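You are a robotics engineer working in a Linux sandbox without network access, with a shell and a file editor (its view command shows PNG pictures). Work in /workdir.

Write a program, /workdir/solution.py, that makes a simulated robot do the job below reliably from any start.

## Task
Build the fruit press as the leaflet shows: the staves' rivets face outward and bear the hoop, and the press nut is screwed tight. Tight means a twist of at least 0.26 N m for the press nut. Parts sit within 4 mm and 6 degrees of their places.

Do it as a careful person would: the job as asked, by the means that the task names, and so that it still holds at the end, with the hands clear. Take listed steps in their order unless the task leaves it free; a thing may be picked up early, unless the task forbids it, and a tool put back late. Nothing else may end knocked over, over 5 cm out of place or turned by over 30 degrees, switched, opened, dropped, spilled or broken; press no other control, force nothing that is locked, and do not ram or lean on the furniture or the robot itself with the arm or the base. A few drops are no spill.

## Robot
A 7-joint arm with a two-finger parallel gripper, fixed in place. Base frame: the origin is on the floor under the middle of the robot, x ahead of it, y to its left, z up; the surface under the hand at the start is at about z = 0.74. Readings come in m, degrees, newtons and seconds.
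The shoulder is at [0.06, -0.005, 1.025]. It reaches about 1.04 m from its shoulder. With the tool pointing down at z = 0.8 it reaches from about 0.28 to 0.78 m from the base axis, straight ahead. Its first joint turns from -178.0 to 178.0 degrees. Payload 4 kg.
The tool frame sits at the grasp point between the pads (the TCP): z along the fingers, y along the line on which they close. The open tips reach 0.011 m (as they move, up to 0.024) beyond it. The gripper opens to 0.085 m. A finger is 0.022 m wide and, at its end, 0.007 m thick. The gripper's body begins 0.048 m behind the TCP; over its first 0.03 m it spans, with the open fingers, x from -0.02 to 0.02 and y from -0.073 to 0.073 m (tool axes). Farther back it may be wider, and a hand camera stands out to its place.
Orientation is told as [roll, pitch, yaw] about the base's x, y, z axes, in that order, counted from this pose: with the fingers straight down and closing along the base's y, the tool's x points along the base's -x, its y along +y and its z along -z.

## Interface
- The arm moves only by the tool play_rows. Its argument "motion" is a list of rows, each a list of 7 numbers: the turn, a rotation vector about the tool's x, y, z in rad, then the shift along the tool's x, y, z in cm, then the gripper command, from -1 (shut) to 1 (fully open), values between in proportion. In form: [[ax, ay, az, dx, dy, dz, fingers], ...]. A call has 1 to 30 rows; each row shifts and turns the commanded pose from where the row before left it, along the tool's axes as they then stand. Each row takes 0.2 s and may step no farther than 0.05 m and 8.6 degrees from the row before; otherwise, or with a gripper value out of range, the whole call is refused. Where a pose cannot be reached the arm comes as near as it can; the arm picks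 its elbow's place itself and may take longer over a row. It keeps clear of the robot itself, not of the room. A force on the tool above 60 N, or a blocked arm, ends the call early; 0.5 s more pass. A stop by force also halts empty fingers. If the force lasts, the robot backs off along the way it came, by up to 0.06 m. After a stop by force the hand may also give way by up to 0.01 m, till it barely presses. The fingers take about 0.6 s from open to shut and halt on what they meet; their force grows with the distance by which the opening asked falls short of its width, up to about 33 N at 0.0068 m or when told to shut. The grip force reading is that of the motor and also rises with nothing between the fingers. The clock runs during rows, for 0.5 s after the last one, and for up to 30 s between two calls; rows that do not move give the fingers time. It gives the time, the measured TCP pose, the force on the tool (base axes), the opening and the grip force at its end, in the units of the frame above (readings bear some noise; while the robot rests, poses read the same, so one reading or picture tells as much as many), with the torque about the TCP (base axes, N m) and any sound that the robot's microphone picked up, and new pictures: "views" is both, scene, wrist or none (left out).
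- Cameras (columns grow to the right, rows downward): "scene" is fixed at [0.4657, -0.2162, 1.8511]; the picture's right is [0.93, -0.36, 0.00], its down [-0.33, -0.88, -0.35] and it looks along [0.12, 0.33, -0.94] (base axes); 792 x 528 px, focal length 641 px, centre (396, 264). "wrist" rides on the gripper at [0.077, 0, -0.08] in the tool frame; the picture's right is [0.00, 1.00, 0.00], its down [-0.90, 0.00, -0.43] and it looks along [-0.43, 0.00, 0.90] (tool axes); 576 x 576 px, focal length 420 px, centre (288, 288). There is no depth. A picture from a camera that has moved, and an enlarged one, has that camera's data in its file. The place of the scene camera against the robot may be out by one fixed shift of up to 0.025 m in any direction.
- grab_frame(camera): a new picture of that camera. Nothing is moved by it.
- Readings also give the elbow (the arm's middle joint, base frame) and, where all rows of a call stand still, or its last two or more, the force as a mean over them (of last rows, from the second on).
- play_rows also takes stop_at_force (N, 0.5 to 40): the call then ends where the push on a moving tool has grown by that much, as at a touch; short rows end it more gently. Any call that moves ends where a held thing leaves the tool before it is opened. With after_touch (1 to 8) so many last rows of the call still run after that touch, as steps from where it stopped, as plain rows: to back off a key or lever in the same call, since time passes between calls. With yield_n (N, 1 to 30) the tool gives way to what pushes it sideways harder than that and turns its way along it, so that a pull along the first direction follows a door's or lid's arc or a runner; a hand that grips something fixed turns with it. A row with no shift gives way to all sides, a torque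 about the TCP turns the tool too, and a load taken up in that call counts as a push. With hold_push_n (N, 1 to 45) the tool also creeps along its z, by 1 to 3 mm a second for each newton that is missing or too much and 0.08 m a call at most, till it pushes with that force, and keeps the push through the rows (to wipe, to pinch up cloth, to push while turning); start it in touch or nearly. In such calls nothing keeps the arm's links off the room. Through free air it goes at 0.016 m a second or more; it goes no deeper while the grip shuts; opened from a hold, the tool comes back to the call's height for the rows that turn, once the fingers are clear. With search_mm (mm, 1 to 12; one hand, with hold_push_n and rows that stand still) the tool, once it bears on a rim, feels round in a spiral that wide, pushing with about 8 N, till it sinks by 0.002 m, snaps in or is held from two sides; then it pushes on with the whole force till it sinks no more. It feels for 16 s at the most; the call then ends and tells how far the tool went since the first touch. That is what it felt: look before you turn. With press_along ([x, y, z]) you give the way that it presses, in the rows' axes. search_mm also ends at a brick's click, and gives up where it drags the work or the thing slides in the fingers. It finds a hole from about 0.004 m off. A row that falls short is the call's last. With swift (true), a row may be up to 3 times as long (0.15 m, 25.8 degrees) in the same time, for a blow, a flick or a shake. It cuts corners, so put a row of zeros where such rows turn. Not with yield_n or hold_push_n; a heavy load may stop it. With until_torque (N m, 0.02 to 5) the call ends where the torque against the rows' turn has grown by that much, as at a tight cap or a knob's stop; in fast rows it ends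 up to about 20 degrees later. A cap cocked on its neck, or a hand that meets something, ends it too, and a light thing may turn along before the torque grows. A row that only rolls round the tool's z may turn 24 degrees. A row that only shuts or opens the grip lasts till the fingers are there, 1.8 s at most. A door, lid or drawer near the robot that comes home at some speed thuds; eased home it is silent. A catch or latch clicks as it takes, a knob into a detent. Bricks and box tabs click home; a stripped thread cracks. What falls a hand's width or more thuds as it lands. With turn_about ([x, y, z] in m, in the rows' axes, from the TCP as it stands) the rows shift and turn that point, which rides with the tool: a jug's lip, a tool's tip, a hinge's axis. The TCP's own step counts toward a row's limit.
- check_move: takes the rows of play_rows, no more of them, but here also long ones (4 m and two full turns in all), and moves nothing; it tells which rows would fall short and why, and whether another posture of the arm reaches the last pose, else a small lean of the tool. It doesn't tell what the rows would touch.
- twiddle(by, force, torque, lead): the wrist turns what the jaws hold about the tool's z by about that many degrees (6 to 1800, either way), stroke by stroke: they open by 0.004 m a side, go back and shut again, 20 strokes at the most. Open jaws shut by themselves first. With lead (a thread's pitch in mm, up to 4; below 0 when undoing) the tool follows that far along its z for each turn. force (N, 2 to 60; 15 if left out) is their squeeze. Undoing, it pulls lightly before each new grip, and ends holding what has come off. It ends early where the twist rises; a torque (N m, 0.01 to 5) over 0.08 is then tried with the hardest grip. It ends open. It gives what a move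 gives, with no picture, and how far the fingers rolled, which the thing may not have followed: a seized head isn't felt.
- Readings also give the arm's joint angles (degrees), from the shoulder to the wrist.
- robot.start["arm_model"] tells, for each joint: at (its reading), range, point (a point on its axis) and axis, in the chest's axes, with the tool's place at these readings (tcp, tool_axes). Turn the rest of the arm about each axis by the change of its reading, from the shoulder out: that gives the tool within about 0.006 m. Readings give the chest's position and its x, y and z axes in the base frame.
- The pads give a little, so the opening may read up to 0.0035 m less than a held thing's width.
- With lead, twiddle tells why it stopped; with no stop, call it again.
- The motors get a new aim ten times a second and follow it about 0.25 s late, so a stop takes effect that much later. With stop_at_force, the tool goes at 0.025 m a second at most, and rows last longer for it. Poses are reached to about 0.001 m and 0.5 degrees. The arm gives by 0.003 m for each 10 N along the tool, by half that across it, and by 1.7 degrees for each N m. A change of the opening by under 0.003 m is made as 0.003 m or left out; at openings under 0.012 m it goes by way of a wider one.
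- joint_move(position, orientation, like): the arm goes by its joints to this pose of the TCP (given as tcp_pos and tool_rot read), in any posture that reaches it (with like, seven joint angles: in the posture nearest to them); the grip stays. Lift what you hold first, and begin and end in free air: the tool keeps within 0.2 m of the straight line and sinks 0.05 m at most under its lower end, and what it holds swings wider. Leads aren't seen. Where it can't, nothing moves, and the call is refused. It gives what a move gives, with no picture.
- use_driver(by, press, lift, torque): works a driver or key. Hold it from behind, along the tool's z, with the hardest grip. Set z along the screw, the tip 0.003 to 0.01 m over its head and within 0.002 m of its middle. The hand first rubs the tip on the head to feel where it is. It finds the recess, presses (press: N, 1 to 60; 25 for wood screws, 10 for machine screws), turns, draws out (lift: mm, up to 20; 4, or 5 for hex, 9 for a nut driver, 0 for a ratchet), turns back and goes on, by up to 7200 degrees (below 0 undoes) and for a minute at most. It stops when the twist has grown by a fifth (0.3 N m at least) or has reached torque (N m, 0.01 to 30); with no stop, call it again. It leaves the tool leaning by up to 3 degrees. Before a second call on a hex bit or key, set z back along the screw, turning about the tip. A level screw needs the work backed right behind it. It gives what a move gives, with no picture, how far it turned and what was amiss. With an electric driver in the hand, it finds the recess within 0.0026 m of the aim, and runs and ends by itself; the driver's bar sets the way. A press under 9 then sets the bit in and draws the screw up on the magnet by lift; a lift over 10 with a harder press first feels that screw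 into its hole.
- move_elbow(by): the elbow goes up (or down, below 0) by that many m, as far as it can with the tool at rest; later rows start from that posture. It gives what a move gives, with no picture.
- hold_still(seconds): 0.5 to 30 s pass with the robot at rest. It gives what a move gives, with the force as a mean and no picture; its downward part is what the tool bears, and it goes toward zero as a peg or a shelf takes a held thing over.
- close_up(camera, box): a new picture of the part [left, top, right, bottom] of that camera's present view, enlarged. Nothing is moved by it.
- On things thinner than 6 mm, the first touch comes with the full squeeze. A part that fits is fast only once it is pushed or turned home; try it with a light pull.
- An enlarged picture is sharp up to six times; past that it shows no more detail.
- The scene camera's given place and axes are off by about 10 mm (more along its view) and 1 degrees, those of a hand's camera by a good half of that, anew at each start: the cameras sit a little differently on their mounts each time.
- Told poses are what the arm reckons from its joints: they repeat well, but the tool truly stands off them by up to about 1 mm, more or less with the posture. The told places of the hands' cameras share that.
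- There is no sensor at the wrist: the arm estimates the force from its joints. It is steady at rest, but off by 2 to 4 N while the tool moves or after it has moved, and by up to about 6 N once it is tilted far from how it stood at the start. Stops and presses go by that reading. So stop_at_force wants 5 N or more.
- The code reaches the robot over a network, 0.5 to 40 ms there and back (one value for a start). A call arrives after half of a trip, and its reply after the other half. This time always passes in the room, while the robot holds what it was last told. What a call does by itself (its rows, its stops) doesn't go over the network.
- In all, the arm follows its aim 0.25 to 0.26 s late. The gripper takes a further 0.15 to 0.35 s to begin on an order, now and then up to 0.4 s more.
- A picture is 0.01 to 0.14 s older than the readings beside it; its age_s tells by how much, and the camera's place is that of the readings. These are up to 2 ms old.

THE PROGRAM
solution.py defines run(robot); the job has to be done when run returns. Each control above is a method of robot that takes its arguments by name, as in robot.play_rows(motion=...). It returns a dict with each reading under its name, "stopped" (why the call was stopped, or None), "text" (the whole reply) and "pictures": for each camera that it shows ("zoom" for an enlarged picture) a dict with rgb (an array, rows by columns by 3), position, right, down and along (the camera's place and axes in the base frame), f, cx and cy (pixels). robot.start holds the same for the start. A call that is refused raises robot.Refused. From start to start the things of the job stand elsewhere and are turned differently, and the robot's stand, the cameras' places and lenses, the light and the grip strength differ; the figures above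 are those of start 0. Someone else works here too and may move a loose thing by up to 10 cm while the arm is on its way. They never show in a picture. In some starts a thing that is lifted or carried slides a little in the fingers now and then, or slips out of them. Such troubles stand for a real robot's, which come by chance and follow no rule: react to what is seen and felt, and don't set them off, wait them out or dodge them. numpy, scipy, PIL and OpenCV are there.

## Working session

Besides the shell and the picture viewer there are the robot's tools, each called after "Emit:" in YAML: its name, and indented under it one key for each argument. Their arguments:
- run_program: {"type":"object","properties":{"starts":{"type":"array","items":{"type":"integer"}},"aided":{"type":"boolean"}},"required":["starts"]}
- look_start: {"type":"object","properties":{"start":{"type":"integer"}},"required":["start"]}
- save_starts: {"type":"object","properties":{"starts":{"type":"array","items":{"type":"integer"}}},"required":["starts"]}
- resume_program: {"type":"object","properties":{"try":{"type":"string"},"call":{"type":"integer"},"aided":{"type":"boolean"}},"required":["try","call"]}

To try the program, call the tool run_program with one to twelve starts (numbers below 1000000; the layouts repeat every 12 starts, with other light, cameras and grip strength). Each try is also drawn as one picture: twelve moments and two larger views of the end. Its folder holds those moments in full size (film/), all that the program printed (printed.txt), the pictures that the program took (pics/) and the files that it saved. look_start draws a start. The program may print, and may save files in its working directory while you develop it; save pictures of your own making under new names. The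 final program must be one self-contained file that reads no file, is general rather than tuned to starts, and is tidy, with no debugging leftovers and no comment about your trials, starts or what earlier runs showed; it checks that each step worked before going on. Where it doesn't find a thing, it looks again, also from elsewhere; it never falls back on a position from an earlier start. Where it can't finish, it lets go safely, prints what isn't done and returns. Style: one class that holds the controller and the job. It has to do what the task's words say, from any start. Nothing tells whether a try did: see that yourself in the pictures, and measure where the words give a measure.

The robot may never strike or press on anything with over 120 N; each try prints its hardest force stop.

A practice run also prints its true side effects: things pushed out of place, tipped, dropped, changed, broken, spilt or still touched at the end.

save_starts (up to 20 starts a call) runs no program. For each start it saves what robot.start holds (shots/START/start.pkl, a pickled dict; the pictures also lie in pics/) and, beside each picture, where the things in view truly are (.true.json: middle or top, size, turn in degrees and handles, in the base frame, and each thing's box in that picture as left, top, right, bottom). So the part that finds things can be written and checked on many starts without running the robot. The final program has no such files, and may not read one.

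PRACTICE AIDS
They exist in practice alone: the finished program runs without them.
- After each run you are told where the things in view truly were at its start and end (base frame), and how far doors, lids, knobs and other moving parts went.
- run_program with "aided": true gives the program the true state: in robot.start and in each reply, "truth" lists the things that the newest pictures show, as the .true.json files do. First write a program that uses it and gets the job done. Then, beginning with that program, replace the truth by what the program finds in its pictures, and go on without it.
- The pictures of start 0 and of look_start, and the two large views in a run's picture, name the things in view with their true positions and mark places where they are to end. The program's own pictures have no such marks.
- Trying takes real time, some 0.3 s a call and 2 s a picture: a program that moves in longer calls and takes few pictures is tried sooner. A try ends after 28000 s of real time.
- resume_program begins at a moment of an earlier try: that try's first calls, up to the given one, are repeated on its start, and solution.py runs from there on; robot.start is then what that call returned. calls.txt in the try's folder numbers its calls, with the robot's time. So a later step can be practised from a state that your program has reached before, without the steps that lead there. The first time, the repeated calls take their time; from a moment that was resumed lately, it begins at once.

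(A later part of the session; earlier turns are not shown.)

```bash
cd /workdir && cat src/45_grasps*; cat dev/harness.py dev/t2.py
```

```text
# ---------------------------------------------------------------- grasps
# A grasp is a line along which the hand comes in. Its pose has the fingertips level with an anchor in the part;
# the depth is how far they go on past it.

DEPTHS = np.arange(-12, 37) * MM
WIDE_GAP, NARROW_GAP = 7 * MM, 3.5 * MM
STEEPEST, STANDOFF = rad(68), 0.07
RUN_UP, PUSH_STEP = 3 * MM, 6 * MM


def pinch(width, anchors, xs, zs, cost=0.0, at=np.eye(4)):
    """A way to close on a part along the y axis of the frame at; xs and zs span the patch that the pads can touch."""
    patch = np.stack(np.meshgrid(spread(*xs, 2.0), [0], spread(*zs, 1.5)), -1).reshape(-1, 3)
    anchors = [np.array([x, 0, z]) * MM for x, z in anchors]
    return Record(width=width * MM, anchors=anchors, patch=patch * MM, cost=cost, at=at)


def all_round(width, heights, zs, sideways=(0,)):
    anchors = list(itertools.product(sideways, heights))
    return [pinch(width, anchors, (0, 0), zs, at=turn(Z, k * np.pi / 12)) for k in range(12)]


PINCHES = {
    'drain tube': all_round(26, (-32, -16, 0, 16, 32), (-42, 42)),
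    'stave': [pinch(30, [(0, z) for z in (-44, -30, -15, 0, 15, 30, 44)], (-3, 3), (-53, 53), at=turn(Z, np.pi / 2)),
              pinch(9, [(0, z) for z in (-44, -20, 0, 44)], (-13, 13), (-53, 53))]
             + [pinch(7, [(0, 0)], (0, 0), (-3, 3), 2.0, frame(RIVET, Y, X) @ turn(Z, k * np.pi / 6))
                for k in range(6)],
    'hoop': [pinch(12, [(side * 86, 0), (side * 90, 0)], sorted((side * 73, side * 96)), (-7, 7)) for side in (-1, 1)]
            + [pinch(4, [(0, 0)], (-8, 8), (-9, 9), 1.0, turn(Z, k * np.pi / 6) @ shift(y=70.2 * MM))
               for k in range(12)],
    'plate': all_round(32, (4, 10), (-4, 16)),
    'block': [pinch(54, [(0, z) for z in (-8, 0, 8)], (-9, 9), (-16, 16), at=turn(Z, np.pi / 2)),
              pinch(22, [(x, z) for x in (-14, 0, 14) for z in (-8, 0, 8)], (-25, 25), (-16, 16)),
              pinch(36, [(0, z) for z in (-14, 0, 14)], (-9, 9), (-25, 25), at=frame((0, 0, 0), X, Y))],
    'thrust disc': all_round(58, (0,), (-6, 6), (-5, 0, 5)),
    'washer': all_round(36, (0,), (-1.5, 1.5), (-5, 0, 5)),
    'press nut': all_round(32, (0, 8), (-15, 15))
                 + [pinch(10, [(side * 31, 0)], sorted((side * 17, side * 46)), (0, 0), 1.0,
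                          shift(z=NUT_BAR) @ turn(X, k * np.pi / 12)) for side in (-1, 1) for k in range(12)],
}


@functools.cache
def hand_front(width, gap):
    """For each mm of the tool's x and y, how far ahead the hand reaches, with a margin, as it closes from this gap."""
    spots = np.stack(np.meshgrid(np.arange(-110, 111), np.arange(-110, 111), [0], indexing='ij'), -1)[:, :, 0] * MM
    front = np.full(spots.shape[:2], -9.0)
    margins = np.array([1.4, 1.4, 2, 2, 2] * 2 + [4] * 7) * MM
    for opening in spread(width + 4.4 * MM, width + 2 * gap, 3 * MM) if gap else [width]:
        hand = hand_at(opening)
        for box, margin in zip(hand.boxes, margins):
            axes = box[3:12].reshape(3, 3)
            start, way = (spots - box[:3]) @ axes.T, axes[:, 2] + 1e-9
            a, b = (-box[12:] - margin - start) / way, (box[12:] + margin - start) / way
            enter, leave = np.minimum(a, b).max(-1), np.maximum(a, b).min(-1)
            front = np.maximum(front, np.where(enter < leave, leave + fingertip(width) - fingertip(opening), -9))
    for drum in hand.drums:
        covered = np.linalg.norm(spots, axis=-1) < drum[7] + 6 * MM
        front = np.maximum(front, np.where(covered, drum[2] + drum[6] + 6 * MM, -9))
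    return front


@functools.cache
def hand_corners(width):
    """The corners of the hand as it closes on this width, with some room round those behind the fingers."""
    points = np.concatenate([corners(hand_at(width + 2 * gap)) for gap in (0, WIDE_GAP)])
    return points + np.outer(points[:, 2] < -0.04, 4 * MM * Z)


def free_depth(local, width, gap):
    """How far the hand can go on along its axis before it comes too near the points, given in the tool's frame."""
    cells = np.clip(np.rint(local[:, :2] / MM).astype(int) + 110, 0, 220)
    return (local[:, 2] - hand_front(width, gap)[cells[:, 0], cells[:, 1]]).min(initial=9.0)


def hold_costs(patch, middle, tip):
    """How poor the hold is at each depth, for a patch and the part's middle given in the tool's frame."""
    patch = patch[np.abs(patch[:, 0]) < 11 * MM][:, ::2]
    past = tip + DEPTHS[:, None] - patch[:, 1]
    inside = np.minimum(np.minimum(past, 34 * MM - past), 11 * MM - np.abs(patch[:, 0]))
    share = (inside > 0) / np.maximum((inside > 0).sum(1, keepdims=True), 1)
    centre = share @ patch
    radius = (share * np.linalg.norm(patch - centre[:, None], axis=2)).sum(1)
    bite, lever = inside.max(1, initial=0), np.linalg.norm(centre - middle[::2], axis=1)
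    on_pad = np.abs(tip + DEPTHS - centre[:, 1] - 12 * MM)
    cost = 2 * MM / (radius + MM) * (1 + lever / (50 * MM)) + 5 * np.exp(-bite / (2 * MM)) + on_pad / (60 * MM)
    return np.where(bite > 1.2 * MM, cost, np.inf)


def grasp_table(kind, rows):
    """Poses in the part's frame, widths, and costs at each depth, of the grasps that the part leaves room for."""
    for grasp, width, costs in rows:
        costs[DEPTHS > free_depth(apply(inv(grasp), SHAPES[kind].cloud), width, WIDE_GAP)] = np.inf
    rows = [row for row in rows if row[2].min() < 6]
    return Record(poses=np.reshape([r[0] for r in rows], (-1, 4, 4)), widths=[r[1] for r in rows],
                  costs=np.reshape([r[2] for r in rows], (-1, len(DEPTHS))))


@functools.cache
def grasps_of(kind):
    """The grasps that hold a part in a known way."""
    rows = []
    for p in PINCHES[kind]:
        for anchor, flip, k in itertools.product(p.anchors, (0, np.pi), range(24)):
            local = shift(*anchor) @ turn(Y, k * np.pi / 12) @ turn(Z, flip) @ shift(z=-fingertip(p.width))
            costs = hold_costs(apply(inv(local), p.patch), inv(p.at @ local)[:3, 3], fingertip(p.width))
            rows.append((p.at @ local, p.width, p.cost + costs))
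    return grasp_table(kind, rows)


def level_jaws(at, azimuth, slant):
    """The tool's pose at a point, with its jaws level and its axis leaning by the slant."""
    return pose(at) @ turn(Z, azimuth) @ pose(axes=DOWN) @ turn(Y, slant)


def rough_grasps(kind, T, widest):
    """Grasps with level jaws that take a part as it happens to lie, and may turn it as they close."""
    skin, rows = apply(T, SHAPES[kind].cloud), []
    anchors = apply(T, [z * Z for z in ((-0.03, 0, 0.03) if kind in ('stave', 'drain tube') else (0,))])
    for anchor, k, slant in itertools.product(anchors, range(36), rad([-50, -35, -20, 0, 20, 35, 50])):
        G = level_jaws(anchor, k * np.pi / 18, slant)
        local = apply(inv(G), skin)
        lane = np.abs(local[:, 0]) < 13 * MM
        across = local[lane, 1]
        width = np.round(np.ptp(across) / (2 * MM)) * 2 * MM
        if width <= min(widest, FULL_OPENING - 2 * WIDE_GAP):
            lower_side = min(skin[lane][side > side.max() - 3 * MM, 2].mean() for side in (across, -across))
            below = DEPTHS * np.cos(slant) + 11 * MM * abs(np.sin(slant)) + min(lower_side - anchor[2] + MM, 0)
            lever = np.linalg.norm(anchor - T[:3, 3])
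            costs = width / 0.03 + lever / 0.06 + 3 * np.exp(-below / (4 * MM)) + below / 0.1
            grasp = inv(T) @ G @ shift(0, across.min() + np.ptp(across) / 2, -fingertip(width))
            rows.append((grasp, width, np.where(below > 2.4 * MM, costs, np.inf)))
    return grasp_table(kind, rows)


def push_lines(kind, T):
    """The ways to push a part along the ground: the spot on its side, the way into that side, and the push's way."""
    skin = apply(T, SHAPES[kind].cloud) - T[:3, 3]
    length = heading(T[:3, 2 if abs(T[2, 2]) < 0.7 else 0])
    for side, share in itertools.product(length + np.arange(4) * np.pi / 2, (0, 0.45, -0.45, 0.85, -0.85)):
        depths, offsets = skin @ bearing(side), skin @ bearing(side + np.pi / 2)
        miss = np.abs(offsets - share * np.abs(offsets).max())
        lane = miss < miss.min() + 4 * MM
        face = skin[lane & (depths < depths[lane].min() + 4 * MM)]
        for angle in rad([0, 30, -30]):
            yield T[:3, 3] + np.r_[face[:, :2].mean(0), face[:, 2].max()], bearing(side), bearing(side + angle)


def sliding(kind, T, spot, inward, way, things):
    """The poses of a pushed part, one for each step, till it jams among the things or turns off the fingertip."""
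    left, turned, P = np.cross(Z, way), 0.0, T
    lever = (spot - T[:3, 3]) * (1, 1, 0)
    lever -= left * np.clip(lever @ left, -6 * MM, 6 * MM)
    drag = 0.8 * np.linalg.norm((SHAPES[kind].cloud @ T[:2, :3].T), axis=1).max()
    while apply(turn(Z, turned), inward) @ way > np.cos(rad(45)):
        arm = apply(turn(Z, turned), lever)
        spins = np.cross(arm, way)[2] * PUSH_STEP / (drag ** 2 + arm @ arm) + rad([0, 1, -1, 2.5, -2.5, 4, -4])
        tip = P[:3, 3] + arm
        options = ((spin, shift(*tip + way * PUSH_STEP) @ turn(Z, spin) @ shift(*-tip) @ P) for spin in spins)
        spin, P = next(((spin, Q) for spin, Q in options if passable(kind, T, things, [Q], 0)), (0, None))
        if P is None:
            return
        turned += spin
        yield P


def pushing_poses(kind, T, spot, way):
    """Poses, the better ones first, from which the shut fingertips can push a part below the spot, with a run-up."""
    skin = apply(T, SHAPES[kind].cloud)
    heights = (min(spot[2] - 7 * MM, skin[:, 2].min() + 8 * MM), spot[2] - 3 * MM)
    slants = rad([0, 20, -20, 40, -40, 55, -55])
    for oblique, height, slant, k in itertools.product((0, 0.5), heights, slants, range(4)):
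        tool = level_jaws((*spot[:2], height), heading(way) + (k + oblique) * np.pi / 2, slant)
        tool, back = tool @ shift(11 * MM * np.sign(tool[2, 0].round(3)), 0, -fingertip(0)), 0.01
        while back < 0.035 and (gap := distances(apply(inv(tool), skin + back * way), hand_at(0)).min()) < RUN_UP:
            back += RUN_UP - gap + 0.3 * MM
        if back < 0.035 and tool[:3, 2] @ way > -0.7:
            yield shift(*-back * way) @ tool


def free_slide(tool, way, cloud):
    """How far the shut hand can go this way from a pose, with room to draw back anywhere along it."""
    local, gone = apply(inv(tool), cloud[np.linalg.norm(cloud - tool[:3, 3] - 0.08 * way, axis=1) < 0.25]), 0.0
    while gone < 0.2 and free_depth(local - gone * way @ tool[:3, :3], 0.0, 0.0) >= 0:
        gone += PUSH_STEP
    return gone - PUSH_STEP


# ---------------------------------------------------------------- where parts go

# Height of each part's middle when it is set down in the press (the nut on the start of the thread),
# and the height at which its underside first meets what guides it.
SEATS = {'drain tube': (20.5, 154), 'stave': (33, 0), 'hoop': (70.5, 88), 'plate': (79, 154), 'block': (93, 82),
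         'thrust disc': (117, 154), 'washer': (124.5, 154), 'press nut': (152.7, 154)}
TIGHT_NUT, PITCH = 141 * MM, 2 * MM
TIGHT_TWIST = 0.62
# The nut drags the plate round a little as it becomes tight, so the plate is set down turned the other way.
PLATE_LEAD = rad(2.7)
# The fingers reach below the thin washer, so it is let go a little above its seat.
WASHER_DROP = 5 * MM
# A rough grasp of a stave that is wider than this swings it a long way round.
NARROW_GRASP = 47 * MM
UPSIDE_DOWN = turn(X, np.pi)
ONE_WAY_UP = ('stave', 'plate', 'press nut')
# How parts come to rest on their sides.
LYING = {'stave': [turn(X, np.pi / 2), turn(X, rad(-85.7))], 'drain tube': [turn(X, np.pi / 2)],
         'block': [turn(X, np.pi / 2), turn(Y, np.pi / 2)], 'press nut': [turn(X, np.pi / 2), turn(X, -np.pi / 2)]}


def seats_of(kind, press):
    """The places of this kind of part in the press."""
    middle = press @ shift(z=SEATS[kind][0] * MM)
    if kind == 'stave':
        return [middle @ turn(Z, k * np.pi / 5) @ shift(y=SOCKET_RADIUS) for k in range(10)]
    return [middle @ shift(y=side * 32 * MM) for side in (-1, 1)] if kind == 'block' else [middle]


def likenesses(kind, count=24):
    """The turns under which a part fits its place as well as before."""
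    spins = {'stave': 1, 'hoop': 2, 'plate': 2, 'block': 2}.get(kind, count)
    flips = [np.eye(4)] if kind in ONE_WAY_UP else [np.eye(4), UPSIDE_DOWN]
    return [turn(Z, 2 * np.pi * k / spins) @ flip for flip in flips for k in range(spins)]


def underside(kind, T):
    """How far a part reaches below its middle."""
    return -(SHAPES[kind].cloud @ T[2, :3]).min()


def passable(kind, T, things, poses, room):
    """Whether a part can go from T through the poses and gain this room from the things that it is not seated in."""
    for s in things:
        gap = gap_between(kind, T, s)
        rubs = (gap_between(kind, P, s) < min(gap - 1.2 * MM + 0.15 * (P - T)[2, 3], room) for P in poses)
        if gap > -5 * MM and any(rubs):
            return False
    return True


def way_out(kind, T, things):
    """The shift after which a part can rise straight up from among the things; None if it is pinned."""
    slants = [bearing(a * np.pi / 4) * np.sin(b) + Z * np.cos(b) for b in rad([30, 60, 82]) for a in range(8)]
    firsts = [0.012 * Z] + [way * far for far in (0.025, 0.05, 0.08) for way in slants]
    for room, first in itertools.product((3 * MM, 0.5 * MM), firsts):
        moves = [first * share for share in (0.2, 0.4, 0.7, 1)] + [first + z * Z for z in np.arange(0.008, 0.07, 0.008)]
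        if passable(kind, T, things, [shift(*move) @ T for move in moves], room):
            return first
    return None


# Where to try a part that does not go in at once: mm along and across the camera's line of sight.
PROBES = [(0, 0), (0, 0), (1.6, 0), (-1.6, 0), (0, 1.3), (0, -1.3), (3.2, 0), (-3.2, 0),
          (2, 2), (-2, -2), (2, -2), (-2, 2)]
MOST_STEPS = 150
import fcntl,ctypes,resource,time,pickle,traceback,os
def lean(v): return np.arccos(np.clip(v[2],-1,1))
def dumpview(v): return dict(rgb=v.rgb,f=v.f,centre=v.centre,eye=v.eye,tool=getattr(v,'tool',None),hand=vars(v.hand),grey=v.grey)
def undumpview(v):
    w=make_view(dict(rgb=v['rgb'],f=v['f'],cx=v['centre'][0]+.5,cy=v['centre'][1]+.5),v['eye'],Record(**v['hand']),v['grey']);w.tool=v['tool'];return w
class Spy:
    def __init__(s,robot,n=0): s.robot=robot;s.start=robot.start;s.Refused=robot.Refused;s.n=n;s.pics=0;s.truth=[]
    def __getattr__(s,name):
        def f(**k):
            t0=time.time();r=getattr(s.robot,name)(**k);s.n+=1;SPENT[name]=SPENT.get(name,0)+time.time()-t0
            if r.get('truth'): s.truth=r['truth']
            if r.get('pictures'): s.pics+=1
            if name=='hold_still' and abs(r['moment'][2])>.4: LOG('   hold Mz',r['moment'][2])
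            if name=='play_rows':
                LOG(f"   #{s.n} r{len(k['motion'])} {' '.join(f'{a[:6]}={b}' for a,b in k.items() if a!='motion')} t{r['clock']} F{r['wrist_force']} Mz{r['moment'][2]} w{r['width']*1000:.1f} z{r['tcp_pos'][2]} {(r['stopped'] or '')[:70]} {r.get('sound') or ''}")
            return r
        return f
def LOG(*a):
    with open('log.txt','a') as f: print(*a,file=f)
def mm(v): return np.round(np.asarray(v)*1000,1).tolist()
def dtw(A,B):
    t=twist_between(A,B);return f'{np.round(np.degrees(t[:3]),1).tolist()} {mm(t[3:])}'
class Dev(PressBuilder):
    def light_state(s):
        d={k:v for k,v in vars(s).items() if k not in('robot','views','reading')}
        d['reading']={k:v for k,v in s.reading.items() if k not in('pictures','truth')}
        d['parts']=[Record(**{**vars(p),'views':[],'is_held':p is s.held}) for p in s.parts];d['missing']=[Record(**{**vars(p),'views':[]}) for p in s.missing];d['held']=None
        d['surroundings']=shape(cloud=s.surroundings.cloud.astype(np.float32))
        return d
    def checkpoint(s,tag=''):
        d=s.light_state();os.makedirs('ck',exist_ok=True)
        for p,q in zip(s.parts,d['parts']):
            for v in p.views[:6]:
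                if not hasattr(v,'file'):
                    v.file=os.path.abspath(f'ck/v{s.robot.n}_{id(v)}.pkl');pickle.dump(dumpview(v),open(v.file,'wb'))
                q.views.append(v.file)
        d['n']=s.robot.n;pickle.dump(d,open(f'ck/{s.robot.n}.pkl','wb'));LOG(f'CHECKPOINT {s.robot.n} {tag} clock {s.reading["clock"]} real {time.time()-T0:.0f} cpu {time.process_time():.0f} rss {resource.getrusage(0).ru_maxrss//1024} { {k[:4]:round(v) for k,v in SPENT.items()} }')
    def snap(s,box=None):
        v=super().snap(box)
        if s.parts and KEEP:
            os.makedirs('ck',exist_ok=True);d=s.light_state();d['surroundings']=shape();pickle.dump((dumpview(v),d,s.robot.truth),open(f'ck/p{s.robot.n}.pkl','wb'))
        return v
    def confirm(s,part,view,*a):
        T=part.T
        try: super().confirm(part,view,*a)
        finally: LOG(f'  p{s.robot.n} confirm {part.kind} credit {part.credit:.2f} {dtw(T,part.T)}',part.signs.round(1) if part.kind=='stave' else '')
    def measure_hold(s,view):
        T=s.held.in_hand;super().measure_hold(view);LOG(f'  p{s.robot.n} hold credit {s.held.credit:.2f} {dtw(T,s.held.in_hand)}')
    def sight(s,site,view):
        T=super().sight(site,view);LOG(f'  p{s.robot.n} sight {mm(T[:3,3]-site.T[:3,3])}');return T
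    def bring(s,T,height,step,force=None):
        h=super().bring(T,height,step,force);LOG(f'  bring {height*1000:.1f} -> {dtw(T,s.held.T)}');return h
    def take_stock(s,views,centre,reach,least):
        n=[p for p in s.parts];os.makedirs('ck',exist_ok=True)
        for v in views:
            v.file=os.path.abspath(f'ck/v{s.robot.n}_{id(v)}.pkl');pickle.dump(dumpview(v),open(v.file,'wb'))
        pickle.dump(([v.file for v in views],centre,reach,s.light_state()),open(f'ck/s{s.robot.n}.pkl','wb'))
        with open('/tmp/stock.lock','w') as lock:
            fcntl.flock(lock,fcntl.LOCK_EX);super().take_stock(views,centre,reach,least);ctypes.CDLL('libc.so.6').malloc_trim(0)
        LOG(f'  stock s{s.robot.n} {len(views)} views; new',[(p.kind[:5],round(float(p.credit),2),np.round(1000*apply(inv(s.press),p.T[:3,3])).astype(int).tolist(),int(p.sure),int(p.fitted)) for p in s.parts if not any(p is q for q in n)],'lacking',{k:v for k,v in s.lacking().items() if v})
    def make(s,m):
        if m.way=='push': t=f"push {mm(m.slide@s.press[:3,:3])} l{np.degrees(lean(-(m.part.T@m.grasp)[:3,2])):.0f}"
        else:
            a,b=m.part.T@m.grasp,m.target.T@m.grasp
            t=f"{m.part.kind}>{m.target.name} {m.way} c{m.cost:.1f} w{m.width*1000:.0f} g{m.gap*1000:.0f} l{np.degrees(lean(-a[:3,2])):.0f}/{np.degrees(lean(-b[:3,2])):.0f} sure {m.part.sure} to {mm(apply(inv(s.press),m.target.T[:3,3]))}"
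        s.checkpoint();LOG('MOVE',t,'from',mm(apply(inv(s.press),m.part.T[:3,3])))
        super().make(m)
    def advance(s):
        try: return super().advance()
        except Exception as e:
            LOG('TROUBLE',s.robot.n,repr(e))
            if not isinstance(e,(RuntimeError,s.robot.Refused)): LOG(traceback.format_exc())
            raise
    def screw(s,n): s.checkpoint();LOG('SCREW',mm(n.T[2,3]-s.press[2,3]));super().screw(n)
    def search(s,p): s.checkpoint();LOG('SEARCH',p.kind,p.searches,mm(apply(inv(s.press),p.T[:3,3])));super().search(p)
    def inspect(s,p): s.checkpoint();LOG('INSPECT',p.signs.round(1),mm(apply(inv(s.press),p.T[:3,3])));super().inspect(p)
    def review(s):
        s.checkpoint();P=[p for p in s.parts if p.fitted];super().review()
        LOG('REVIEW',[(p.kind[:2],round(float(p.credit),2),int(p.fitted),round(float(p.signs[0]-p.signs[1:].max()),1))+min([(round(1000*float(apart(p.T,T)[0]),1),round(float(np.degrees(min(apart(p.T,T@R)[1] for R in likenesses(p.kind,120)))),1)) for T in seats_of(p.kind,s.press)]) for p in P])
    def refuge(s): s.checkpoint();r=super().refuge();LOG('REFUGE',r.name,mm(apply(inv(s.press),r.T[:3,3])));return r
    def next_move(s,parts,*a):
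        t=time.process_time();m=super().next_move(parts,*a)
        if not m: s.checkpoint();LOG('NOMOVE',[p.kind for p in parts],round(time.process_time()-t))
        return m
def restore(d,robot=None):
    B=Dev.__new__(Dev);B.__dict__.update(d);B.views=[];B.robot=robot;B.surroundings=shape(cloud=B.surroundings.cloud.astype(float))
    cache={}
    for p in B.parts:
        for f in p.views:
            if f not in cache: cache[f]=undumpview(pickle.load(open(f,'rb')));cache[f].file=f
        p.views=[cache[f] for f in p.views]
        if p.is_held: B.held=p
    return B
def begin(robot,path=None):
    if path is None: return Dev(Spy(robot))
    d=pickle.load(open(path,'rb'));return restore(d,Spy(robot,d['n']))
SPENT={};T0=time.time();KEEP=True
def run(robot):
    B=begin(robot);B.build();B.checkpoint('end')
```

```bash
cd /workdir && sh dev/sum.sh 031_start50 230 | head -70; cat dev/sum.sh; cat dev/pv.py
```

```text
  stock s78 22 views; new [('block', 0.83, [-219, -109, -40], 1, 0), ('thrus', 0.82, [512, -100, -63], 1, 0), ('block', 0.81, [-13, -203, -58], 1, 0), ('stave', 0.78, [-146, -31, -49], 0, 0), ('plate', 0.77, [245, -125, -42], 1, 0
MOVE drain tube>press firm c1.7 w26 g7 l30/30 sure True to [0.0, 0.0, 20.5] from [-395.1, 52.5, -15.6]
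MOVE stave>press firm c0.9 w30 g7 l15/15 sure True to [-58.5, 19.0, 33.0] from [-445.0, -117.5, -14.1]
MOVE stave>rack firm c3.5 w30 g7 l25/60 sure False to [-217.0, 95.0, -3.0] from [-282.8, -122.7, -49.3]
INSPECT [ 0. -5. -5.  0.] [-217.4, 98.8, -3.1]
MOVE stave>rack firm c1.6 w30 g7 l10/15 sure False to [-161.0, 5.0, -3.0] from [-217.5, 99.0, -3.2]
INSPECT [ 0. -5. -5.  0.] [-161.6, 4.8, -3.0]
MOVE stave>press firm c0.9 w30 g7 l15/15 sure True to [-36.1, -49.8, 33.0] from [-161.8, 5.6, -3.1]
MOVE stave>rack firm c4.1 w30 g4 l25/60 sure False to [-217.0, 95.0, -3.0] from [-146.1, -31.1, -49.3]
INSPECT [ 0. -5. -5.  0.] [-216.8, 94.8, -3.0]
MOVE stave>rack firm c1.4 w30 g7 l0/0 sure False to [-329.0, 5.0, -3.0] from [-216.5, 94.2, -3.1]
INSPECT [ 1.4 -5.  -5.  -0.6] [-329.1, 4.8, -3.1]
MOVE stave>press firm c0.9 w30 g7 l15/15 sure True to [36.1, -49.8, 33.0] from [-328.7, 4.7, -3.1]
MOVE stave>rack firm c2.3 w30 g7 l20/60 sure False to [-217.0, 95.0, -3.0] from [-322.8, -152.1, -51.0]
INSPECT [ 0. -5. -5.  0.] [-216.8, 94.9, -3.0]
MOVE stave>rack firm c1.4 w30 g7 l0/0 sure False to [-329.0, 5.0, -3.0] from [-216.9, 93.9, -3.1]
TROUBLE 397 RuntimeError('the stave has slid too far in the fingers')
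REFUGE flat [160.0, -40.0, 0.1]
TROUBLE 403 RuntimeError('the stave does not go in')
REFUGE flat [160.0, -20.0, 0.2]
TROUBLE 408 RuntimeError('the stave does not go in')
REFUGE flat [180.0, -40.0, 0.2]
TROUBLE 414 RuntimeError('the stave does not go in')
REFUGE flat [160.0, -20.0, 0.2]
TROUBLE 419 RuntimeError('the stave does not go in')
REFUGE flat [160.0, -20.0, 0.2]
TROUBLE 424 RuntimeError('the stave does not go in')
REFUGE flat [180.0, -40.0, 0.1]
TROUBLE 429 RuntimeError('the stave does not go in')
REFUGE flat [160.0, -20.0, 0.1]
SEARCH stave 0 [160.0, -20.0, -2.9]
  stock s455 6 views; new [('stave', 0.8, [170, -25, -49], 0, 0)] lacking {}
MOVE stave>rack firm c3.1 w30 g7 l25/60 sure False to [-217.0, 95.0, -3.0] from [170.5, -25.5, -49.4]
INSPECT [ 0. -5. -5.  0.] [-217.4, 95.2, -3.0]
MOVE stave>rack firm c1.4 w30 g7 l0/0 sure False to [-329.0, 5.0, -3.0] from [-217.9, 94.4, -3.1]
INSPECT [ 1.4 -5.  -5.  -0.6] [-329.4, 4.4, -3.1]
MOVE stave>press firm c0.9 w30 g7 l15/15 sure True to [58.5, 19.0, 33.0] from [-329.5, 4.4, -3.1]
MOVE stave>flat firm c1.5 w30 g7 l5/4 sure False to [160.0, -60.0, -46.1] from [-387.0, -100.5, -49.2]
MOVE stave>rack firm c2.4 w30 g7 l26/60 sure False to [-217.0, 95.0, -3.0] from [159.6, -59.5, -49.2]
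INSPECT [ 0. -5. -5.  0.] [-216.4, 95.5, -3.0]
MOVE stave>rack firm c1.5 w30 g7 l0/0 sure False to [-329.0, 5.0, -3.0] from [-216.7, 94.3, -3.0]
INSPECT [ 1.7 -5.  -5.  -0.2] [-329.5, 4.9, -3.1]
MOVE stave>press firm c1.0 w30 g7 l0/0 sure True to [-0.0, 61.5, 33.0] from [-329.4, 4.8, -3.1]
MOVE stave>flat firm c3.7 w30 g7 l45/45 sure True to [320.0, -80.0, -50.5] from [-149.2, 193.2, -51.8]
MOVE stave>rack firm c3.7 w30 g7 l30/60 sure True to [-217.0, 95.0, -3.0] from [319.3, -80.4, -53.5]
MOVE stave>press firm c1.6 w9 g7 l15/15 sure True to [-0.0, -61.5, 33.0] from [-216.9, 94.7, -3.0]
MOVE stave>flat firm c2.8 w30 g7 l15/19 sure False to [160.0, -60.0, -46.1] from [-357.1, 159.7, -54.0]
TROUBLE 756 RuntimeError('the stave has slipped out of the fingers')
SEARCH stave 0 [-356.8, 160.6, -42.9]
  stock s774 6 views; new [('stave', 0.75, [-357, 159, -54], 0, 0)] lacking {}
MOVE stave>flat firm c2.9 w30 g7 l15/19 sure False to [160.0, -60.0, -46.1] from [-356.6, 158.6, -53.8]
MOVE stave>rack firm c2.6 w30 g7 l26/60 sure False to [-217.0, 95.0, -3.0] from [160.4, -59.9, -49.2]
INSPECT [ 0. -5. -5.  0.] [-216.9, 95.3, -3.1]
MOVE stave>rack firm c1.7 w9 g7 l15/15 sure False to [-217.0, 5.0, -3.0] from [-217.0, 94.9, -3.1]
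INSPECT [ 0. -5. -5.  0.] [-216.9, 4.6, -3.0]
MOVE stave>press firm c1.4 w9 g7 l15/15 sure True to [58.5, -19.0, 33.0] from [-216.7, 4.3, -3.1]
MOVE stave>flat firm c2.1 w30 g7 l20/19 sure False to [160.0, -60.0, -46.1] from [-281.2, 220.7, -60.6]
MOVE stave>rack firm c2.6 w30 g7 l25/60 sure False to [-217.0, 95.0, -3.0] from [159.9, -60.2, -49.2]
INSPECT [ 0. -5. -5.  0.] [-216.6, 95.3, -3.0]
MOVE stave>rack firm c1.7 w9 g7 l15/15 sure False to [-217.0, 5.0, -3.0] from [-216.7, 94.4, -3.0]
INSPECT [ 0. -5. -5.  0.] [-216.9, 5.3, -3.0]
MOVE stave>press firm c1.5 w9 g7 l15/15 sure True to [36.1, 49.8, 33.0] from [-217.1, 5.2, -3.1]
MOVE stave>flat rough c4.5 w44 g7 l35/35 sure False to [160.0, -20.0, -39.7] from [-414.0, -199.6, -54.8]
TROUBLE 1027 RuntimeError('the stave has slipped out of the fingers')
SEARCH stave 0 [-425.7, -206.8, -1.1]
  stock s1045 6 views; new [] lacking {'stave': 2}
SEARCH stave 1 [-425.7, -206.8, -1.1]
  stock s1072 9 views; new [] lacking {'stave': 2}
SEARCH stave 2 [-425.7, -206.8, -1.1]
  stock s1139 22 views; new [('stave', 0.61, [-114, 176, -53], 0, 0)] lacking {'stave': 1}
grep -E 'REVIEW|MOVE|TROUBLE|SEARCH|INSPECT|REFUGE|NOMOVE|stock|end|Traceback' /workdir/runs/$1/log.txt | cut -c1-${2:-170} | uniq -c | sed 's/^ *1 //' 
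from lib import *
load('99');exec(open('/workdir/dev/harness.py').read());LOG=lambda *a:None
import glob
def rundir(r): return glob.glob(f'/workdir/runs/{int(r):03d}_*')[0] if str(r).isdigit() else glob.glob(f'/workdir/runs/{r}*')[0]
def shot(r,n):
    v,d,truth=pickle.load(open(f'{rundir(r)}/ck/p{n}.pkl','rb'));B=restore(d);B.truth=truth;return undumpview(v),B
def overlay(v,shapes,k=1.0,blockers=None):
    im=cv2.resize(v.rgb,None,fx=k,fy=k,interpolation=cv2.INTER_CUBIC)
    for j,s in enumerate(shapes):
        if not len(s.wire):continue
        t=trace(s,v,blockers)
        for p in t.pixels: cv2.circle(im,tuple(int((x+.5)*k*16-8) for x in p),14,[(0,255,0),(0,128,255),(255,0,255),(255,255,0)][j%4],-1,cv2.LINE_AA,4)
    return im
if __name__=='__main__':
    ims=[]
    for n in sys.argv[2:]:
        v,B=shot(sys.argv[1],n)
        H=placed(SHAPES[B.held.kind],v.tool@B.held.in_hand) if B.held else shape()
        im=overlay(v,[join(*[placed(SHAPES[p.kind],p.T) for p in B.parts if p is not B.held]),placed(PRESS,B.press),H],1.0,join(B.world(),H));cv2.putText(im,n,(5,20),0,.7,(255,255,255),2);ims.append(im)
    mont(ims,'/workdir/tmp/pv.png',min(3,len(ims)))
```

```bash
cd /workdir && grep 'stock s78' runs/031_start50/log.txt; ls runs/031_start50 | head -20; cat dev/lib.py; ls dev data
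```

```text
  stock s78 22 views; new [('block', 0.83, [-219, -109, -40], 1, 0), ('thrus', 0.82, [512, -100, -63], 1, 0), ('block', 0.81, [-13, -203, -58], 1, 0), ('stave', 0.78, [-146, -31, -49], 0, 0), ('plate', 0.77, [245, -125, -42], 1, 0), ('press', 0.75, [484, 81, -54], 1, 0), ('drain', 0.75, [-395, 52, -16], 1, 0), ('stave', 0.73, [-283, -123, -49], 0, 0), ('stave', 0.73, [-445, -117, -14], 1, 0), ('stave', 0.73, [-387, -101, -49], 0, 0), ('washe', 0.72, [378, -75, -48], 1, 0), ('stave', 0.71, [-413, -192, -54], 0, 0), ('stave', 0.7, [-323, -152, -51], 0, 0), ('stave', 0.68, [-357, 160, -54], 0, 0), ('stave', 0.64, [-281, 220, -61], 0, 0), ('hoop', 0.63, [268, 72, -49], 1, 0), ('stave', 0.63, [-149, 193, -52], 1, 0), ('stave', 0.42, [-414, -200, -55], 0, 0)] lacking {}
calls.txt
ck
film
film.png
log.txt
pics
printed.txt
solution.py
import glob,pickle,sys,time
def load(upto='99'):
    g=sys._getframe(1).f_globals
    import os
    txt=''.join(open(f).read() for f in sorted(glob.glob('/workdir/src/*.py')) if f.split('/')[-1][:2]<=upto)
    f=f'/workdir/tmp/all{upto}.py';open(f+str(os.getpid()),'w').write(txt);os.replace(f+str(os.getpid()),f)
    exec(compile(txt,f,'exec'),g)
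def mont(ims,out,cols=3,scale=1.):
    sys.path.insert(0,'/workdir'); import mont as m; m.mont(ims,out,cols,scale)
def dataset(path):
    g=sys._getframe(1).f_globals
    import numpy as np
    d=pickle.load(open(path if isinstance(path,str) else f'/workdir/data/s{path}.pkl','rb'))
    d['views']=[undump(v,g) for v in d['views']]
    return g['Record'](**d)
def undump(v,g):
    view=g['make_view'](dict(rgb=v['rgb'],f=v['f'],cx=v['centre'][0]+.5,cy=v['centre'][1]+.5),v['eye'],g['Record'](**v['hand']))
    view.tool=v['tool'];return view
NAMES={'press stave':'stave','pressing block':'block','press hoop':'hoop','pressing plate':'plate','brass washer':'washer'}
def truths(d):
    import numpy as np
    return [(NAMES.get(t['name'],t['name']),np.array(t['centre']),t) for t in d.truth]
def crops(views,point,radius,shapes=(),n=6,size=280,blockers=None):
    g=sys._getframe(1).f_globals;import numpy as np,cv2
    out=[]
    for v in g['showing'](views,point,n):
        px,dep=g['project'](v,point);k=size/(2*radius*v.f/dep)
        M=np.array([[k,0,size/2-k*px[0]],[0,k,size/2-k*px[1]]])
        im=cv2.warpAffine(v.rgb,M,(size,size),flags=cv2.INTER_CUBIC)
        for j,s in enumerate(shapes):
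            t=g['trace'](s,v,blockers)
            for p in t.pixels: cv2.circle(im,tuple(int(x*16) for x in M@np.r_[p,1]),14,[(0,255,0),(0,128,255),(255,0,255),(255,255,0)][j%4],-1,cv2.LINE_AA,4)
        out.append(im)
    return out+[np.zeros((size,size,3),np.uint8)]*(n-len(out))
data:
b0.pkl
b1.pkl
b10.pkl
b11.pkl
b2.pkl
b3.pkl
b4.pkl
b5.pkl
b6.pkl
b7.pkl
b8.pkl
b9.pkl
f0.pkl
f1.pkl
f10.pkl
f11.pkl
f2.pkl
f3.pkl
f4.pkl
f5.pkl
f6.pkl
f7.pkl
f8.pkl
f9.pkl
s0.pkl
s1.pkl
s10.pkl
s11.pkl
s2.pkl
s3.pkl
s4.pkl
s5.pkl
s6.pkl
s7.pkl
s8.pkl
s9.pkl

dev:
a1.py
b1.py
ba.py
both.sh
build.py
ck
d1.py
d2.py
d3.py
d4.py
d5.py
d6.py
d7.py
d8.py
e2.py
e3.py
e4.py
ed.py
ex_base.py
g1.py
geo.py
geo1.py
geo2.py
geo3.py
geo4.py
geo5.py
geo6.py
grip.py
h1.py
h2.py
h3.py
h4.py
h5.py
h6.py
harness.py
he8.pkl
he8_0.99.pkl
he8_0.995.pkl
he8_1.pkl
k1.py
k2.py
k3.py
k4.py
k5.py
k6.py
lib.py
mc.py
n1.py
n2.py
n3.py
n4.py
n5.py
p1.py
p2.py
p3.py
p4.py
pick.py
plot.py
pr.py
pv.py
pv2.py
pv3.py
r1.py
r2.py
r3.py
r4.py
r5.py
r6.py
r7.py
r8.py
res.sh
seg.sh
show.py
st.py
sum.sh
t0.py
t1.py
t2.py
t3.py
t_arm.py
t_prec.py
t_survey.py
t_under.py
tq.py
v1.py
v2.py
v3.py
v4.py
v5.py
v6.py
v7.py
z1.py
```

```bash
cd /workdir && cat src/25_things.py src/30_vision.py | head -330
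```

```text
# ---------------------------------------------------------------- the press, its parts and the hand
# The press's frame: origin in the middle of the socket ring's top, x along the board toward the washer's stand,
# y away from the spout. Every part's frame has its origin in the middle and z up as the part is fitted.

TABLE, BOARD, RACK_TOP = -69 * MM, -58 * MM, -42 * MM
BOARD_HALF = np.array([430, 165]) * MM
TABLE_FRONT, SOCKET_RADIUS = -209 * MM, 61.5 * MM
RACK_SLOTS = [(-273 + 56 * k, y) for y in (5, 95) for k in range(-2, 3)]
RIVET = np.array([0, 7.5, 25]) * MM
NUT_BAR = 5 * MM


def decagon(apothem):
    return [bearing(np.pi / 5 * k)[:2] * apothem / np.cos(np.pi / 10) for k in range(10)]


RING = join(border(decagon(70.4), 0), border(decagon(52.6), 0, -1),
            ring_of(border(rectangle(0, 61.5, 30.8, 9.8), 0, -1), 10),
            rim(100, -6, step=8), rim(97, -6, out=-1, step=8), only(cylinder(7, -22, 154), 'rods', 'drums', 'cloud'))
RACKS = join(*[cuboid((-410, -136), (y - 14, y + 14), (-58, -42), 1, 8) for y in (5, 95)],
             *[border(rectangle(x, y, 32.5, 11), -42, -1) for x, y in RACK_SLOTS])
BOARD_EDGE = border(rectangle(0, 0, 860, 330), -58, step=12)
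STANDS = join(cylinder(6.5, -58, -40, at=(-360, -95)), cuboid((368, 388), (-95, -55), (-58, -50), 1))
LEDGES = join(border(rectangle(0, 0, 860, 330), -58, step=4), edge((-700, -209, -69), (700, -209, -69), Z, -Y))
PAN = join(ring_of(only(cuboid((-17, 17), (52.6, 70.4), (-22, 0)), 'cloud'), 10), wall(97, 100, -23, -6, 32),
           only(cylinder(94, -30, -22), 'drums', 'cloud'),
           only(cuboid((-5, 5), (-131, -98), (-32, -13)), 'boxes', 'cloud'))
FOOT = join(cuboid((-12, 12), (92, 114), (-58, -50), 1), cuboid((-12, 12), (70, 92), (-58, -30), 1))
PRESS = join(RING, RACKS, BOARD_EDGE, STANDS, shape(cloud=LEDGES.wire[:, :3]), PAN,
             ring_of(only(FOOT, 'boxes', 'cloud'), 3),
             block_of((-430, 430), (-165, 165), (-69, -58)), block_of((-800, 800), (-209, 500), (-100, -69)))

SLAT = cuboid((-15, 15), (-4.5, 4.5), (-55, 55), 1.7, 4)
SLAT_END = border(rectangle(0, 0, 30, 9), 55, 1, 1.7, 1.5)
RIVET_HEAD = placed(cylinder(3.5, 4.5, 10.5, 2), shift(z=RIVET[2]) @ turn(X, -np.pi / 2))
NUT_ARM = join(only(placed(cylinder(5, 16, 46), shift(z=NUT_BAR) @ turn(Y, np.pi / 2)), 'rods', 'drums', 'cloud'),
               only(cylinder(8, -3, 13, at=(54, 0)), 'cloud'), shape(balls=np.array([54, 0, 5, 8.8]) * MM))
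# What shows how a round part is turned.
MARKS = {'hoop': ring_of(cuboid((71, 98), (-6, 6), (-9, 9), 1.7, 4), 2), 'press nut': ring_of(NUT_ARM, 2),
         'plate': join(*[cylinder(3, -4, 3, 2, (x, y)) for x in (-15, 15) for y in (-32, 32)])}
SHAPES = {
    'drain tube': join(cylinder(13, -42.5, 42.5, 3), bore(7.7, -42.5, 42.5)),
    'stave': join(SLAT, RIVET_HEAD),
    'hoop': join(only(cylinder(72, -9, 9, 7), 'wire', 'rods'), bore(68.8, -9, 9, 7), wall(68.8, 72, -9, 9, 24),
                 MARKS['hoop']),
    'plate': join(cylinder(54, -16, -4), cylinder(16, -4, 16, 3), bore(7.5, -16, 16), MARKS['plate']),
    'block': join(cuboid((-27, 27), (-11, 11), (-18, 18), 0.9, 4),
                  *[rim(3.6, up * 18, up, 0, 1.5, (x, 0)) for x in (-15, 15) for up in (-1, 1)]),
    'thrust disc': join(cylinder(29, -6, 6, 4), bore(7.4, -6, 6)),
    'washer': join(cylinder(18, -1.5, 1.5, 3), bore(7.6, -1.5, 1.5)),
    'press nut': join(cylinder(16, -15, 15, 3), bore(7.5, -15, 15), MARKS['press nut']),
}
# The parts in the leaflet's order.
COUNTS = {'drain tube': 1, 'stave': 10, 'hoop': 1, 'plate': 1, 'block': 2, 'thrust disc': 1, 'washer': 1,
          'press nut': 1}
FINISHES = {'drain tube': 'dotted', 'stave': 'pale wood', 'hoop': 'red', 'plate': 'pale wood', 'block': 'brown wood',
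            'thrust disc': 'iron', 'washer': 'brass', 'press nut': 'red'}


def shapes_of(parts):
    """The parts as one shape, each where it lies."""
    return join(*[placed(SHAPES[p.kind], p.T) for p in parts])


def circle(radius, z):
    return [radius * bearing(a) + z * Z for a in rad([0, 90, 180, 270, 45, 135, 225, 315])]


# Points that lie well inside a part's outline from wherever it is seen.
CORES = {kind: np.array(points) * MM for kind, points in {
    'drain tube': [(0, 0, z) for z in (-28, -14, 0, 14, 28)],
    'stave': [(x, 0, z) for x in (-9, 9) for z in (-47, -16, 8, 47)],
    'hoop': circle(70.4, 3), 'plate': circle(44, -6), 'block': [(x, 0, z) for x in (-22, 0, 22) for z in (-9, 9)],
    'thrust disc': circle(19, 3), 'washer': circle(13, 1), 'press nut': circle(10, -3)}.items()}

FULL_OPENING = 85.2 * MM


def fingertip(opening):
    """How far the fingertips reach beyond the TCP."""
    return np.sqrt((56.7 * MM) ** 2 - (opening / 2 - 5.5 * MM) ** 2) - 32 * MM


@functools.cache
def hand_shape(opening_mm):
    """The gripper with its cameras and the wrist, in the tool's frame."""
    pad, tip = opening_mm / 2, fingertip(opening_mm * MM) / MM
    crank = rad(38 - 0.48 * opening_mm)

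    def link(a, b, half_width):
        a, b = np.array([0, *a]), np.array([0, *b])
        half = np.linalg.norm(b - a) / 2 + 4
        bar = block_of((-half_width, half_width), (-6, 6), (-half, half))
        return placed(bar, frame((a + b) / 2 * MM, b - a, X))

    finger = join(block_of((-11, 11), (pad, pad + 7), (tip - 38, tip)),
                  block_of((-7.5, 7.5), (pad + 7, pad + 13.5), (tip - 38, tip - 6)),
                  link((pad + 8, tip - 44), (pad + 27, tip - 49), 14), link((pad + 6, tip - 54), (13, -80), 19.5),
                  link((pad + 27, tip - 50), (30.6 + 32 * np.cos(crank), -85 + 32 * np.sin(crank)), 14))
    return join(ring_of(finger, 2),
                block_of((-20, 20), (-26, 26), (-70, -48)), block_of((-20, 20), (-44, 44), (-100, -64)),
                block_of((-14, 14), (-66, 66), (-96, -72)), block_of((-57, -32), (-15, 15), (-122, -80)),
                block_of((62, 98), (-15, 15), (-120, -82)), block_of((30, 75), (-8, 8), (-135, -100)),
                block_of((25, 76), (-46, 46), (-172, -134)),
                shape(drums=[np.r_[0, 0, -0.148, Z, 0.050, 0.039], np.r_[0, 0, -0.275, Z, 0.077, 0.050]]))


def hand_at(opening):
    return hand_shape(int(round(min(opening, FULL_OPENING) / MM)))


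def hand_in_view(opening):
    """The fingers and the palm, which the wrist camera sees."""
    return shape(boxes=hand_at(opening).boxes[:13])


def distances(points, solids):
    """From each point to the nearest of the solids; below zero inside one."""
    best = np.full(len(points), 9.0)
    if len(solids.boxes):
        axes = solids.boxes[:, 3:12].reshape(-1, 3, 3)
        over = np.abs(axes @ points.T - axes @ solids.boxes[:, :3, None]) - solids.boxes[:, 12:, None]
        best = (np.sqrt((np.maximum(over, 0) ** 2).sum(1)) + np.minimum(over.max(1), 0)).min(0)
    for drum in solids.drums:
        d = points - drum[:3]
        along = d @ drum[3:6]
        a, b = np.abs(along) - drum[6], np.sqrt(np.maximum(dot(d, d) - along ** 2, 0)) - drum[7]
        best = np.minimum(best, np.hypot(np.maximum(a, 0), np.maximum(b, 0)) + np.minimum(np.maximum(a, b), 0))
    return best


def corners(solids):
    """Points that span the solids."""
    signs = np.array(list(itertools.product((-1, 1), repeat=3)))
    points = [box[:3] + (signs * box[12:]) @ box[3:12].reshape(3, 3) for box in solids.boxes]
    for drum in solids.drums:
        ring = [np.r_[bearing(a)[:2] * drum[7], z * drum[6]] for a in np.arange(12) * np.pi / 6 for z in (-1, 1)]
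        points.append(apply(frame(drum[:3], drum[3:6], (0.8, 0.5, 0.3)), ring))
    return np.concatenate(points)


def ground(press, points):
    """Height of the board or the table under each point."""
    local = apply(inv(press), points)
    return press[2, 3] + np.where((np.abs(local[..., :2]) < BOARD_HALF).all(-1), BOARD, TABLE)


def clearance(solids, T, cloud, press, horizon=0.05):
    """How near the solids, set at the pose T, come to the cloud or the ground, up to the horizon."""
    if not hasattr(solids, 'span'):
        solids.span = corners(solids)
    span = apply(T, solids.span)
    gap = min(horizon, (span[:, 2] - ground(press, span)).min())
    near = cloud[((cloud > span.min(0) - horizon) & (cloud < span.max(0) + horizon)).all(1)]
    near = apply(inv(T), near)
    near = near[((near > solids.span.min(0) - horizon) & (near < solids.span.max(0) + horizon)).all(1)]
    return min(gap, distances(near, solids).min()) if len(near) else gap


# ---------------------------------------------------------------- pictures

def make_view(picture, eye, hand=None, grey=0.0):
    """A picture with its camera's pose; hand holds the solids that ride along in front of the camera."""
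    light = np.log(picture['rgb'].astype(np.float32) + 20.0)
    return Record(rgb=picture['rgb'], light=cv2.GaussianBlur(light, (0, 0), 0.7), f=picture['f'], eye=eye,
                  centre=np.array([picture['cx'], picture['cy']]) - 0.5, size=np.array(picture['rgb'].shape[1::-1]),
                  hand=hand or shape(), grey=grey, maps={})


def camera_pose(picture):
    return frame(picture['position'], picture['along'], picture['right'])


def project(view, points):
    local = (np.asarray(points) - view.eye[:3, 3]) @ view.eye[:3, :3]
    depth = np.maximum(local[..., 2], 1e-3)
    return local[..., :2] / depth[..., None] * view.f + view.centre, depth


def rays(view, pixels):
    flat = (np.asarray(pixels, float) - view.centre) / view.f
    return unit(np.concatenate([flat, np.ones(flat.shape[:-1] + (1,))], -1)) @ view.eye[:3, :3].T


def on_level(view, pixels, z):
    d = rays(view, pixels)
    return view.eye[:3, 3] + d * ((z - view.eye[2, 3]) / np.minimum(d[..., 2], -1e-3))[..., None]


def within(view, pixels, margin=2):
    return ((pixels >= margin) & (pixels <= view.size - 1 - margin)).all(-1)


def zoom_box(view, point, radius):
    """The square of a picture that holds a ball of this radius round the point."""
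    pixel, depth = project(view, point)
    half = int(np.clip(radius * view.f / depth, 50, view.size.min() // 2))
    u, v = np.clip(np.round(pixel), half, view.size - half)
    return [int(u - half), int(v - half), int(u + half), int(v + half)]


def sample(image, pixels):
    flat = np.asarray(pixels, np.float32).reshape(-1, 2)
    grid = np.pad(flat, ((0, -len(flat) % 256 or 256), (0, 0))).reshape(-1, 256, 2)
    values = cv2.remap(image, grid, None, cv2.INTER_LINEAR, borderMode=cv2.BORDER_REPLICATE)
    return values.reshape((-1,) + image.shape[2:])[:len(flat)].reshape(np.shape(pixels)[:-1] + image.shape[2:])


def hidden(points, eye, solids, skin=0.5 * MM):
    """Which points have one of the solids, less its outer skin, between them and the eye."""
    out = np.zeros(len(points), bool)
    if not len(points):
        return out
    d = points - eye
    axis = unit(d.mean(0))
    cone, depth = np.arccos(np.clip(unit(d) @ axis, -1, 1)).max(), np.linalg.norm(d, axis=1).max()

    def in_line(centres, radii):
        far = np.linalg.norm(centres - eye, axis=1)
        off = np.arccos(np.clip((centres - eye) @ axis / far, -1, 1))
        return (far - radii < depth) & ((far < radii) | (off < cone + np.arcsin(np.minimum(radii / far, 1))))

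    boxes = solids.boxes[in_line(solids.boxes[:, :3], np.linalg.norm(solids.boxes[:, 12:], axis=1))]
    if len(boxes):
        axes, half = boxes[:, 3:12].reshape(-1, 3, 3), boxes[:, 12:, None] - skin
        start = axes @ (eye - boxes[:, :3])[:, :, None]
        along = axes @ d.T + 1e-12
        a, b = (-half - start) / along, (half - start) / along
        out |= (np.maximum(np.minimum(a, b).max(1), 0) < np.minimum(np.maximum(a, b).min(1), 1)).any(0)
    for drum in solids.drums[in_line(solids.drums[:, :3], np.linalg.norm(solids.drums[:, 6:], axis=1))]:
        start, z, half, radius = eye - drum[:3], drum[3:6], drum[6] - skin, drum[7] - skin
        sz, dz = start @ z, d @ z + 1e-12
        a, b, c = dot(d, d) - dz * dz + 1e-12, d @ start - sz * dz, start @ start - sz * sz - radius * radius
        root = np.sqrt(np.maximum(b * b - a * c, 0))
        t0, t1 = (-half - sz) / dz, (half - sz) / dz
        enter, leave = np.maximum((-b - root) / a, np.minimum(t0, t1)), np.minimum((-b + root) / a, np.maximum(t0, t1))
        out |= np.maximum(enter, 0) < np.minimum(leave, 1)
    return out


def outline(s, eye):
    """The edge points of a shape that face the eye, their tangents, and the way to an edge's brighter side if known."""
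    p, t, n1, n2, rounding = s.wire[:, :3], s.wire[:, 3:6], s.wire[:, 6:9], s.wire[:, 9:12], s.wire[:, 12:]
    look = unit(eye - p)
    f1, f2 = dot(look, n1), dot(look, n2)
    crease = np.minimum(f1, f2) > 0.08
    side = unit(np.cross(t, look))
    side *= np.sign(dot(side, n1 + n2))[:, None]
    bulge = np.where(crease[:, None], unit(n1 + n2), side)
    higher = (n1[:, 2] - n2[:, 2]) * crease
    brighter = (n1 - n2) * (np.sign(higher) * (np.abs(higher) > 0.5))[:, None]
    keep = np.maximum(f1, f2) > 0.12
    points, tangents = [(p + rounding * bulge)[keep]], [t[keep]]
    for rod in s.rods:
        length = np.linalg.norm(rod[3:6] - rod[:3])
        axis, count = (rod[3:6] - rod[:3]) / length, max(2, int(length / (5 * MM)))
        off = eye - rod[:3] - axis * ((eye - rod[:3]) @ axis)
        if np.linalg.norm(off) > max(1.2 * rod[6], 0.2 * np.linalg.norm(eye - rod[:3])):
            near = rod[6] / np.linalg.norm(off)
            for sign in (-1, 1):
                out = unit(off) * near + sign * np.cross(axis, unit(off)) * np.sqrt(1 - near * near)
                points.append(rod[:3] + rod[6] * out + np.outer((np.arange(count) + 0.5) / count * length, axis))
                tangents.append(np.tile(axis, (count, 1)))
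    for ball in s.balls:
        axes = frame(ball[:3], eye - ball[:3], (0.3, 0.5, 0.01))[:3, :3]
        radial = np.array([axes @ bearing(a) for a in np.arange(12) * np.pi / 6])
        points.append(ball[:3] + ball[3] * radial)
        tangents.append(np.cross(axes[:, 2], radial))
    points, tangents = np.concatenate(points), np.concatenate(tangents)
    return points, tangents, np.pad(brighter[keep], ((0, len(points) - keep.sum()), (0, 0)))


def trace(s, view, blockers=None):
    """Where the visible edges of a placed shape lie in a view."""
    eye = view.eye[:3, 3]
    points, tangents, brighter = outline(s, eye)
    pixels, depth = project(view, points)
    keep = within(view, pixels, 4) & (depth > 0.03)
    keep[keep] = ~hidden(points[keep], eye, s)
    keep[keep] = ~hidden(points[keep], eye, view.hand, -2 * MM)
    if blockers is not None:
        keep[keep] = ~hidden(points[keep], eye, blockers)
    points, pixels, depth = points[keep], pixels[keep], depth[keep]
    along = unit(project(view, points + tangents[keep] * 1e-4)[0] - pixels)
    across = np.c_[-along[:, 1], along[:, 0]]
    sign = np.sign(np.round(dot(project(view, points + brighter[keep] * 1e-3)[0] - pixels, across), 6))
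    return Record(points=points, pixels=pixels, along=along, across=across, sign=sign, scale=view.f / depth)


def edge_profiles(view, t, offsets):
    """Edge strength (0 to 1) across each traced point, at offsets given in pixels."""
    span = np.clip(0.8 * MM * t.scale, 1.0, 3.0)[:, None]
    steps = np.r_[offsets[0] - 1, offsets, offsets[-1] + 1]
    centre = t.pixels[:, None] + t.across[:, None] * steps[None, :, None]
    strips = sample(view.light, np.stack([centre + (t.along * span * k)[:, None] for k in (-2, -1, 0, 1, 2)]))
    slopes = strips[:, :, 2:] - strips[:, :, :-2]
    slope = slopes.mean(0)
    grey = slope.mean(-1)
    size = np.sqrt(grey ** 2 + 4 * slope.var(-1)) - 0.5 * slopes.mean(-1).std(0)
    size = np.maximum(size, 0) * np.where(grey * t.sign[:, None] < 0, 0.4, 1.0)
    return size / (size + 0.06)


def nearest_edges(view, t, reach):
    """For each traced point: how far across it (m) the likeliest edge lies, and how clear that edge is."""
    width = max(2.5, reach * np.median(t.scale))
    offsets = np.arange(-int(width) - 2, int(width) + 3, dtype=float)
    strength = edge_profiles(view, t, offsets)
    middle = strength[:, 1:-1]
    peaks = middle * (middle >= strength[:, :-2]) * (middle > strength[:, 2:])
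    best = np.argmax(peaks * np.exp(-0.5 * (offsets[1:-1] / width) ** 2), 1)
    rows = np.arange(len(best))
    left, top, right = (strength[rows, best + k] / (1 - strength[rows, best + k]) for k in range(3))
    fine = np.clip(0.5 * (right - left) / np.maximum(2 * top - left - right, 1e-6), -0.5, 0.5)
    return (offsets[best + 1] + fine) / t.scale, peaks[rows, best]


def ways_across(view, t):
    """The directions in space in which a shift moves each traced point across its edge."""
    return np.c_[t.across, -dot(t.across, (t.pixels - view.centre) / view.f)] @ view.eye[:3, :3].T


def edge_pulls(s, view, reach, blockers=None):
    """Traced points, the world directions in which their edges were found, the distances and the edges' clearness."""
    t = trace(s, view, blockers)
    if len(t.points) < 3:
        return np.zeros((0, 3)), np.zeros((0, 3)), np.zeros(0), np.zeros(0)
    return t.points, ways_across(view, t), *nearest_edges(view, t, reach)
```

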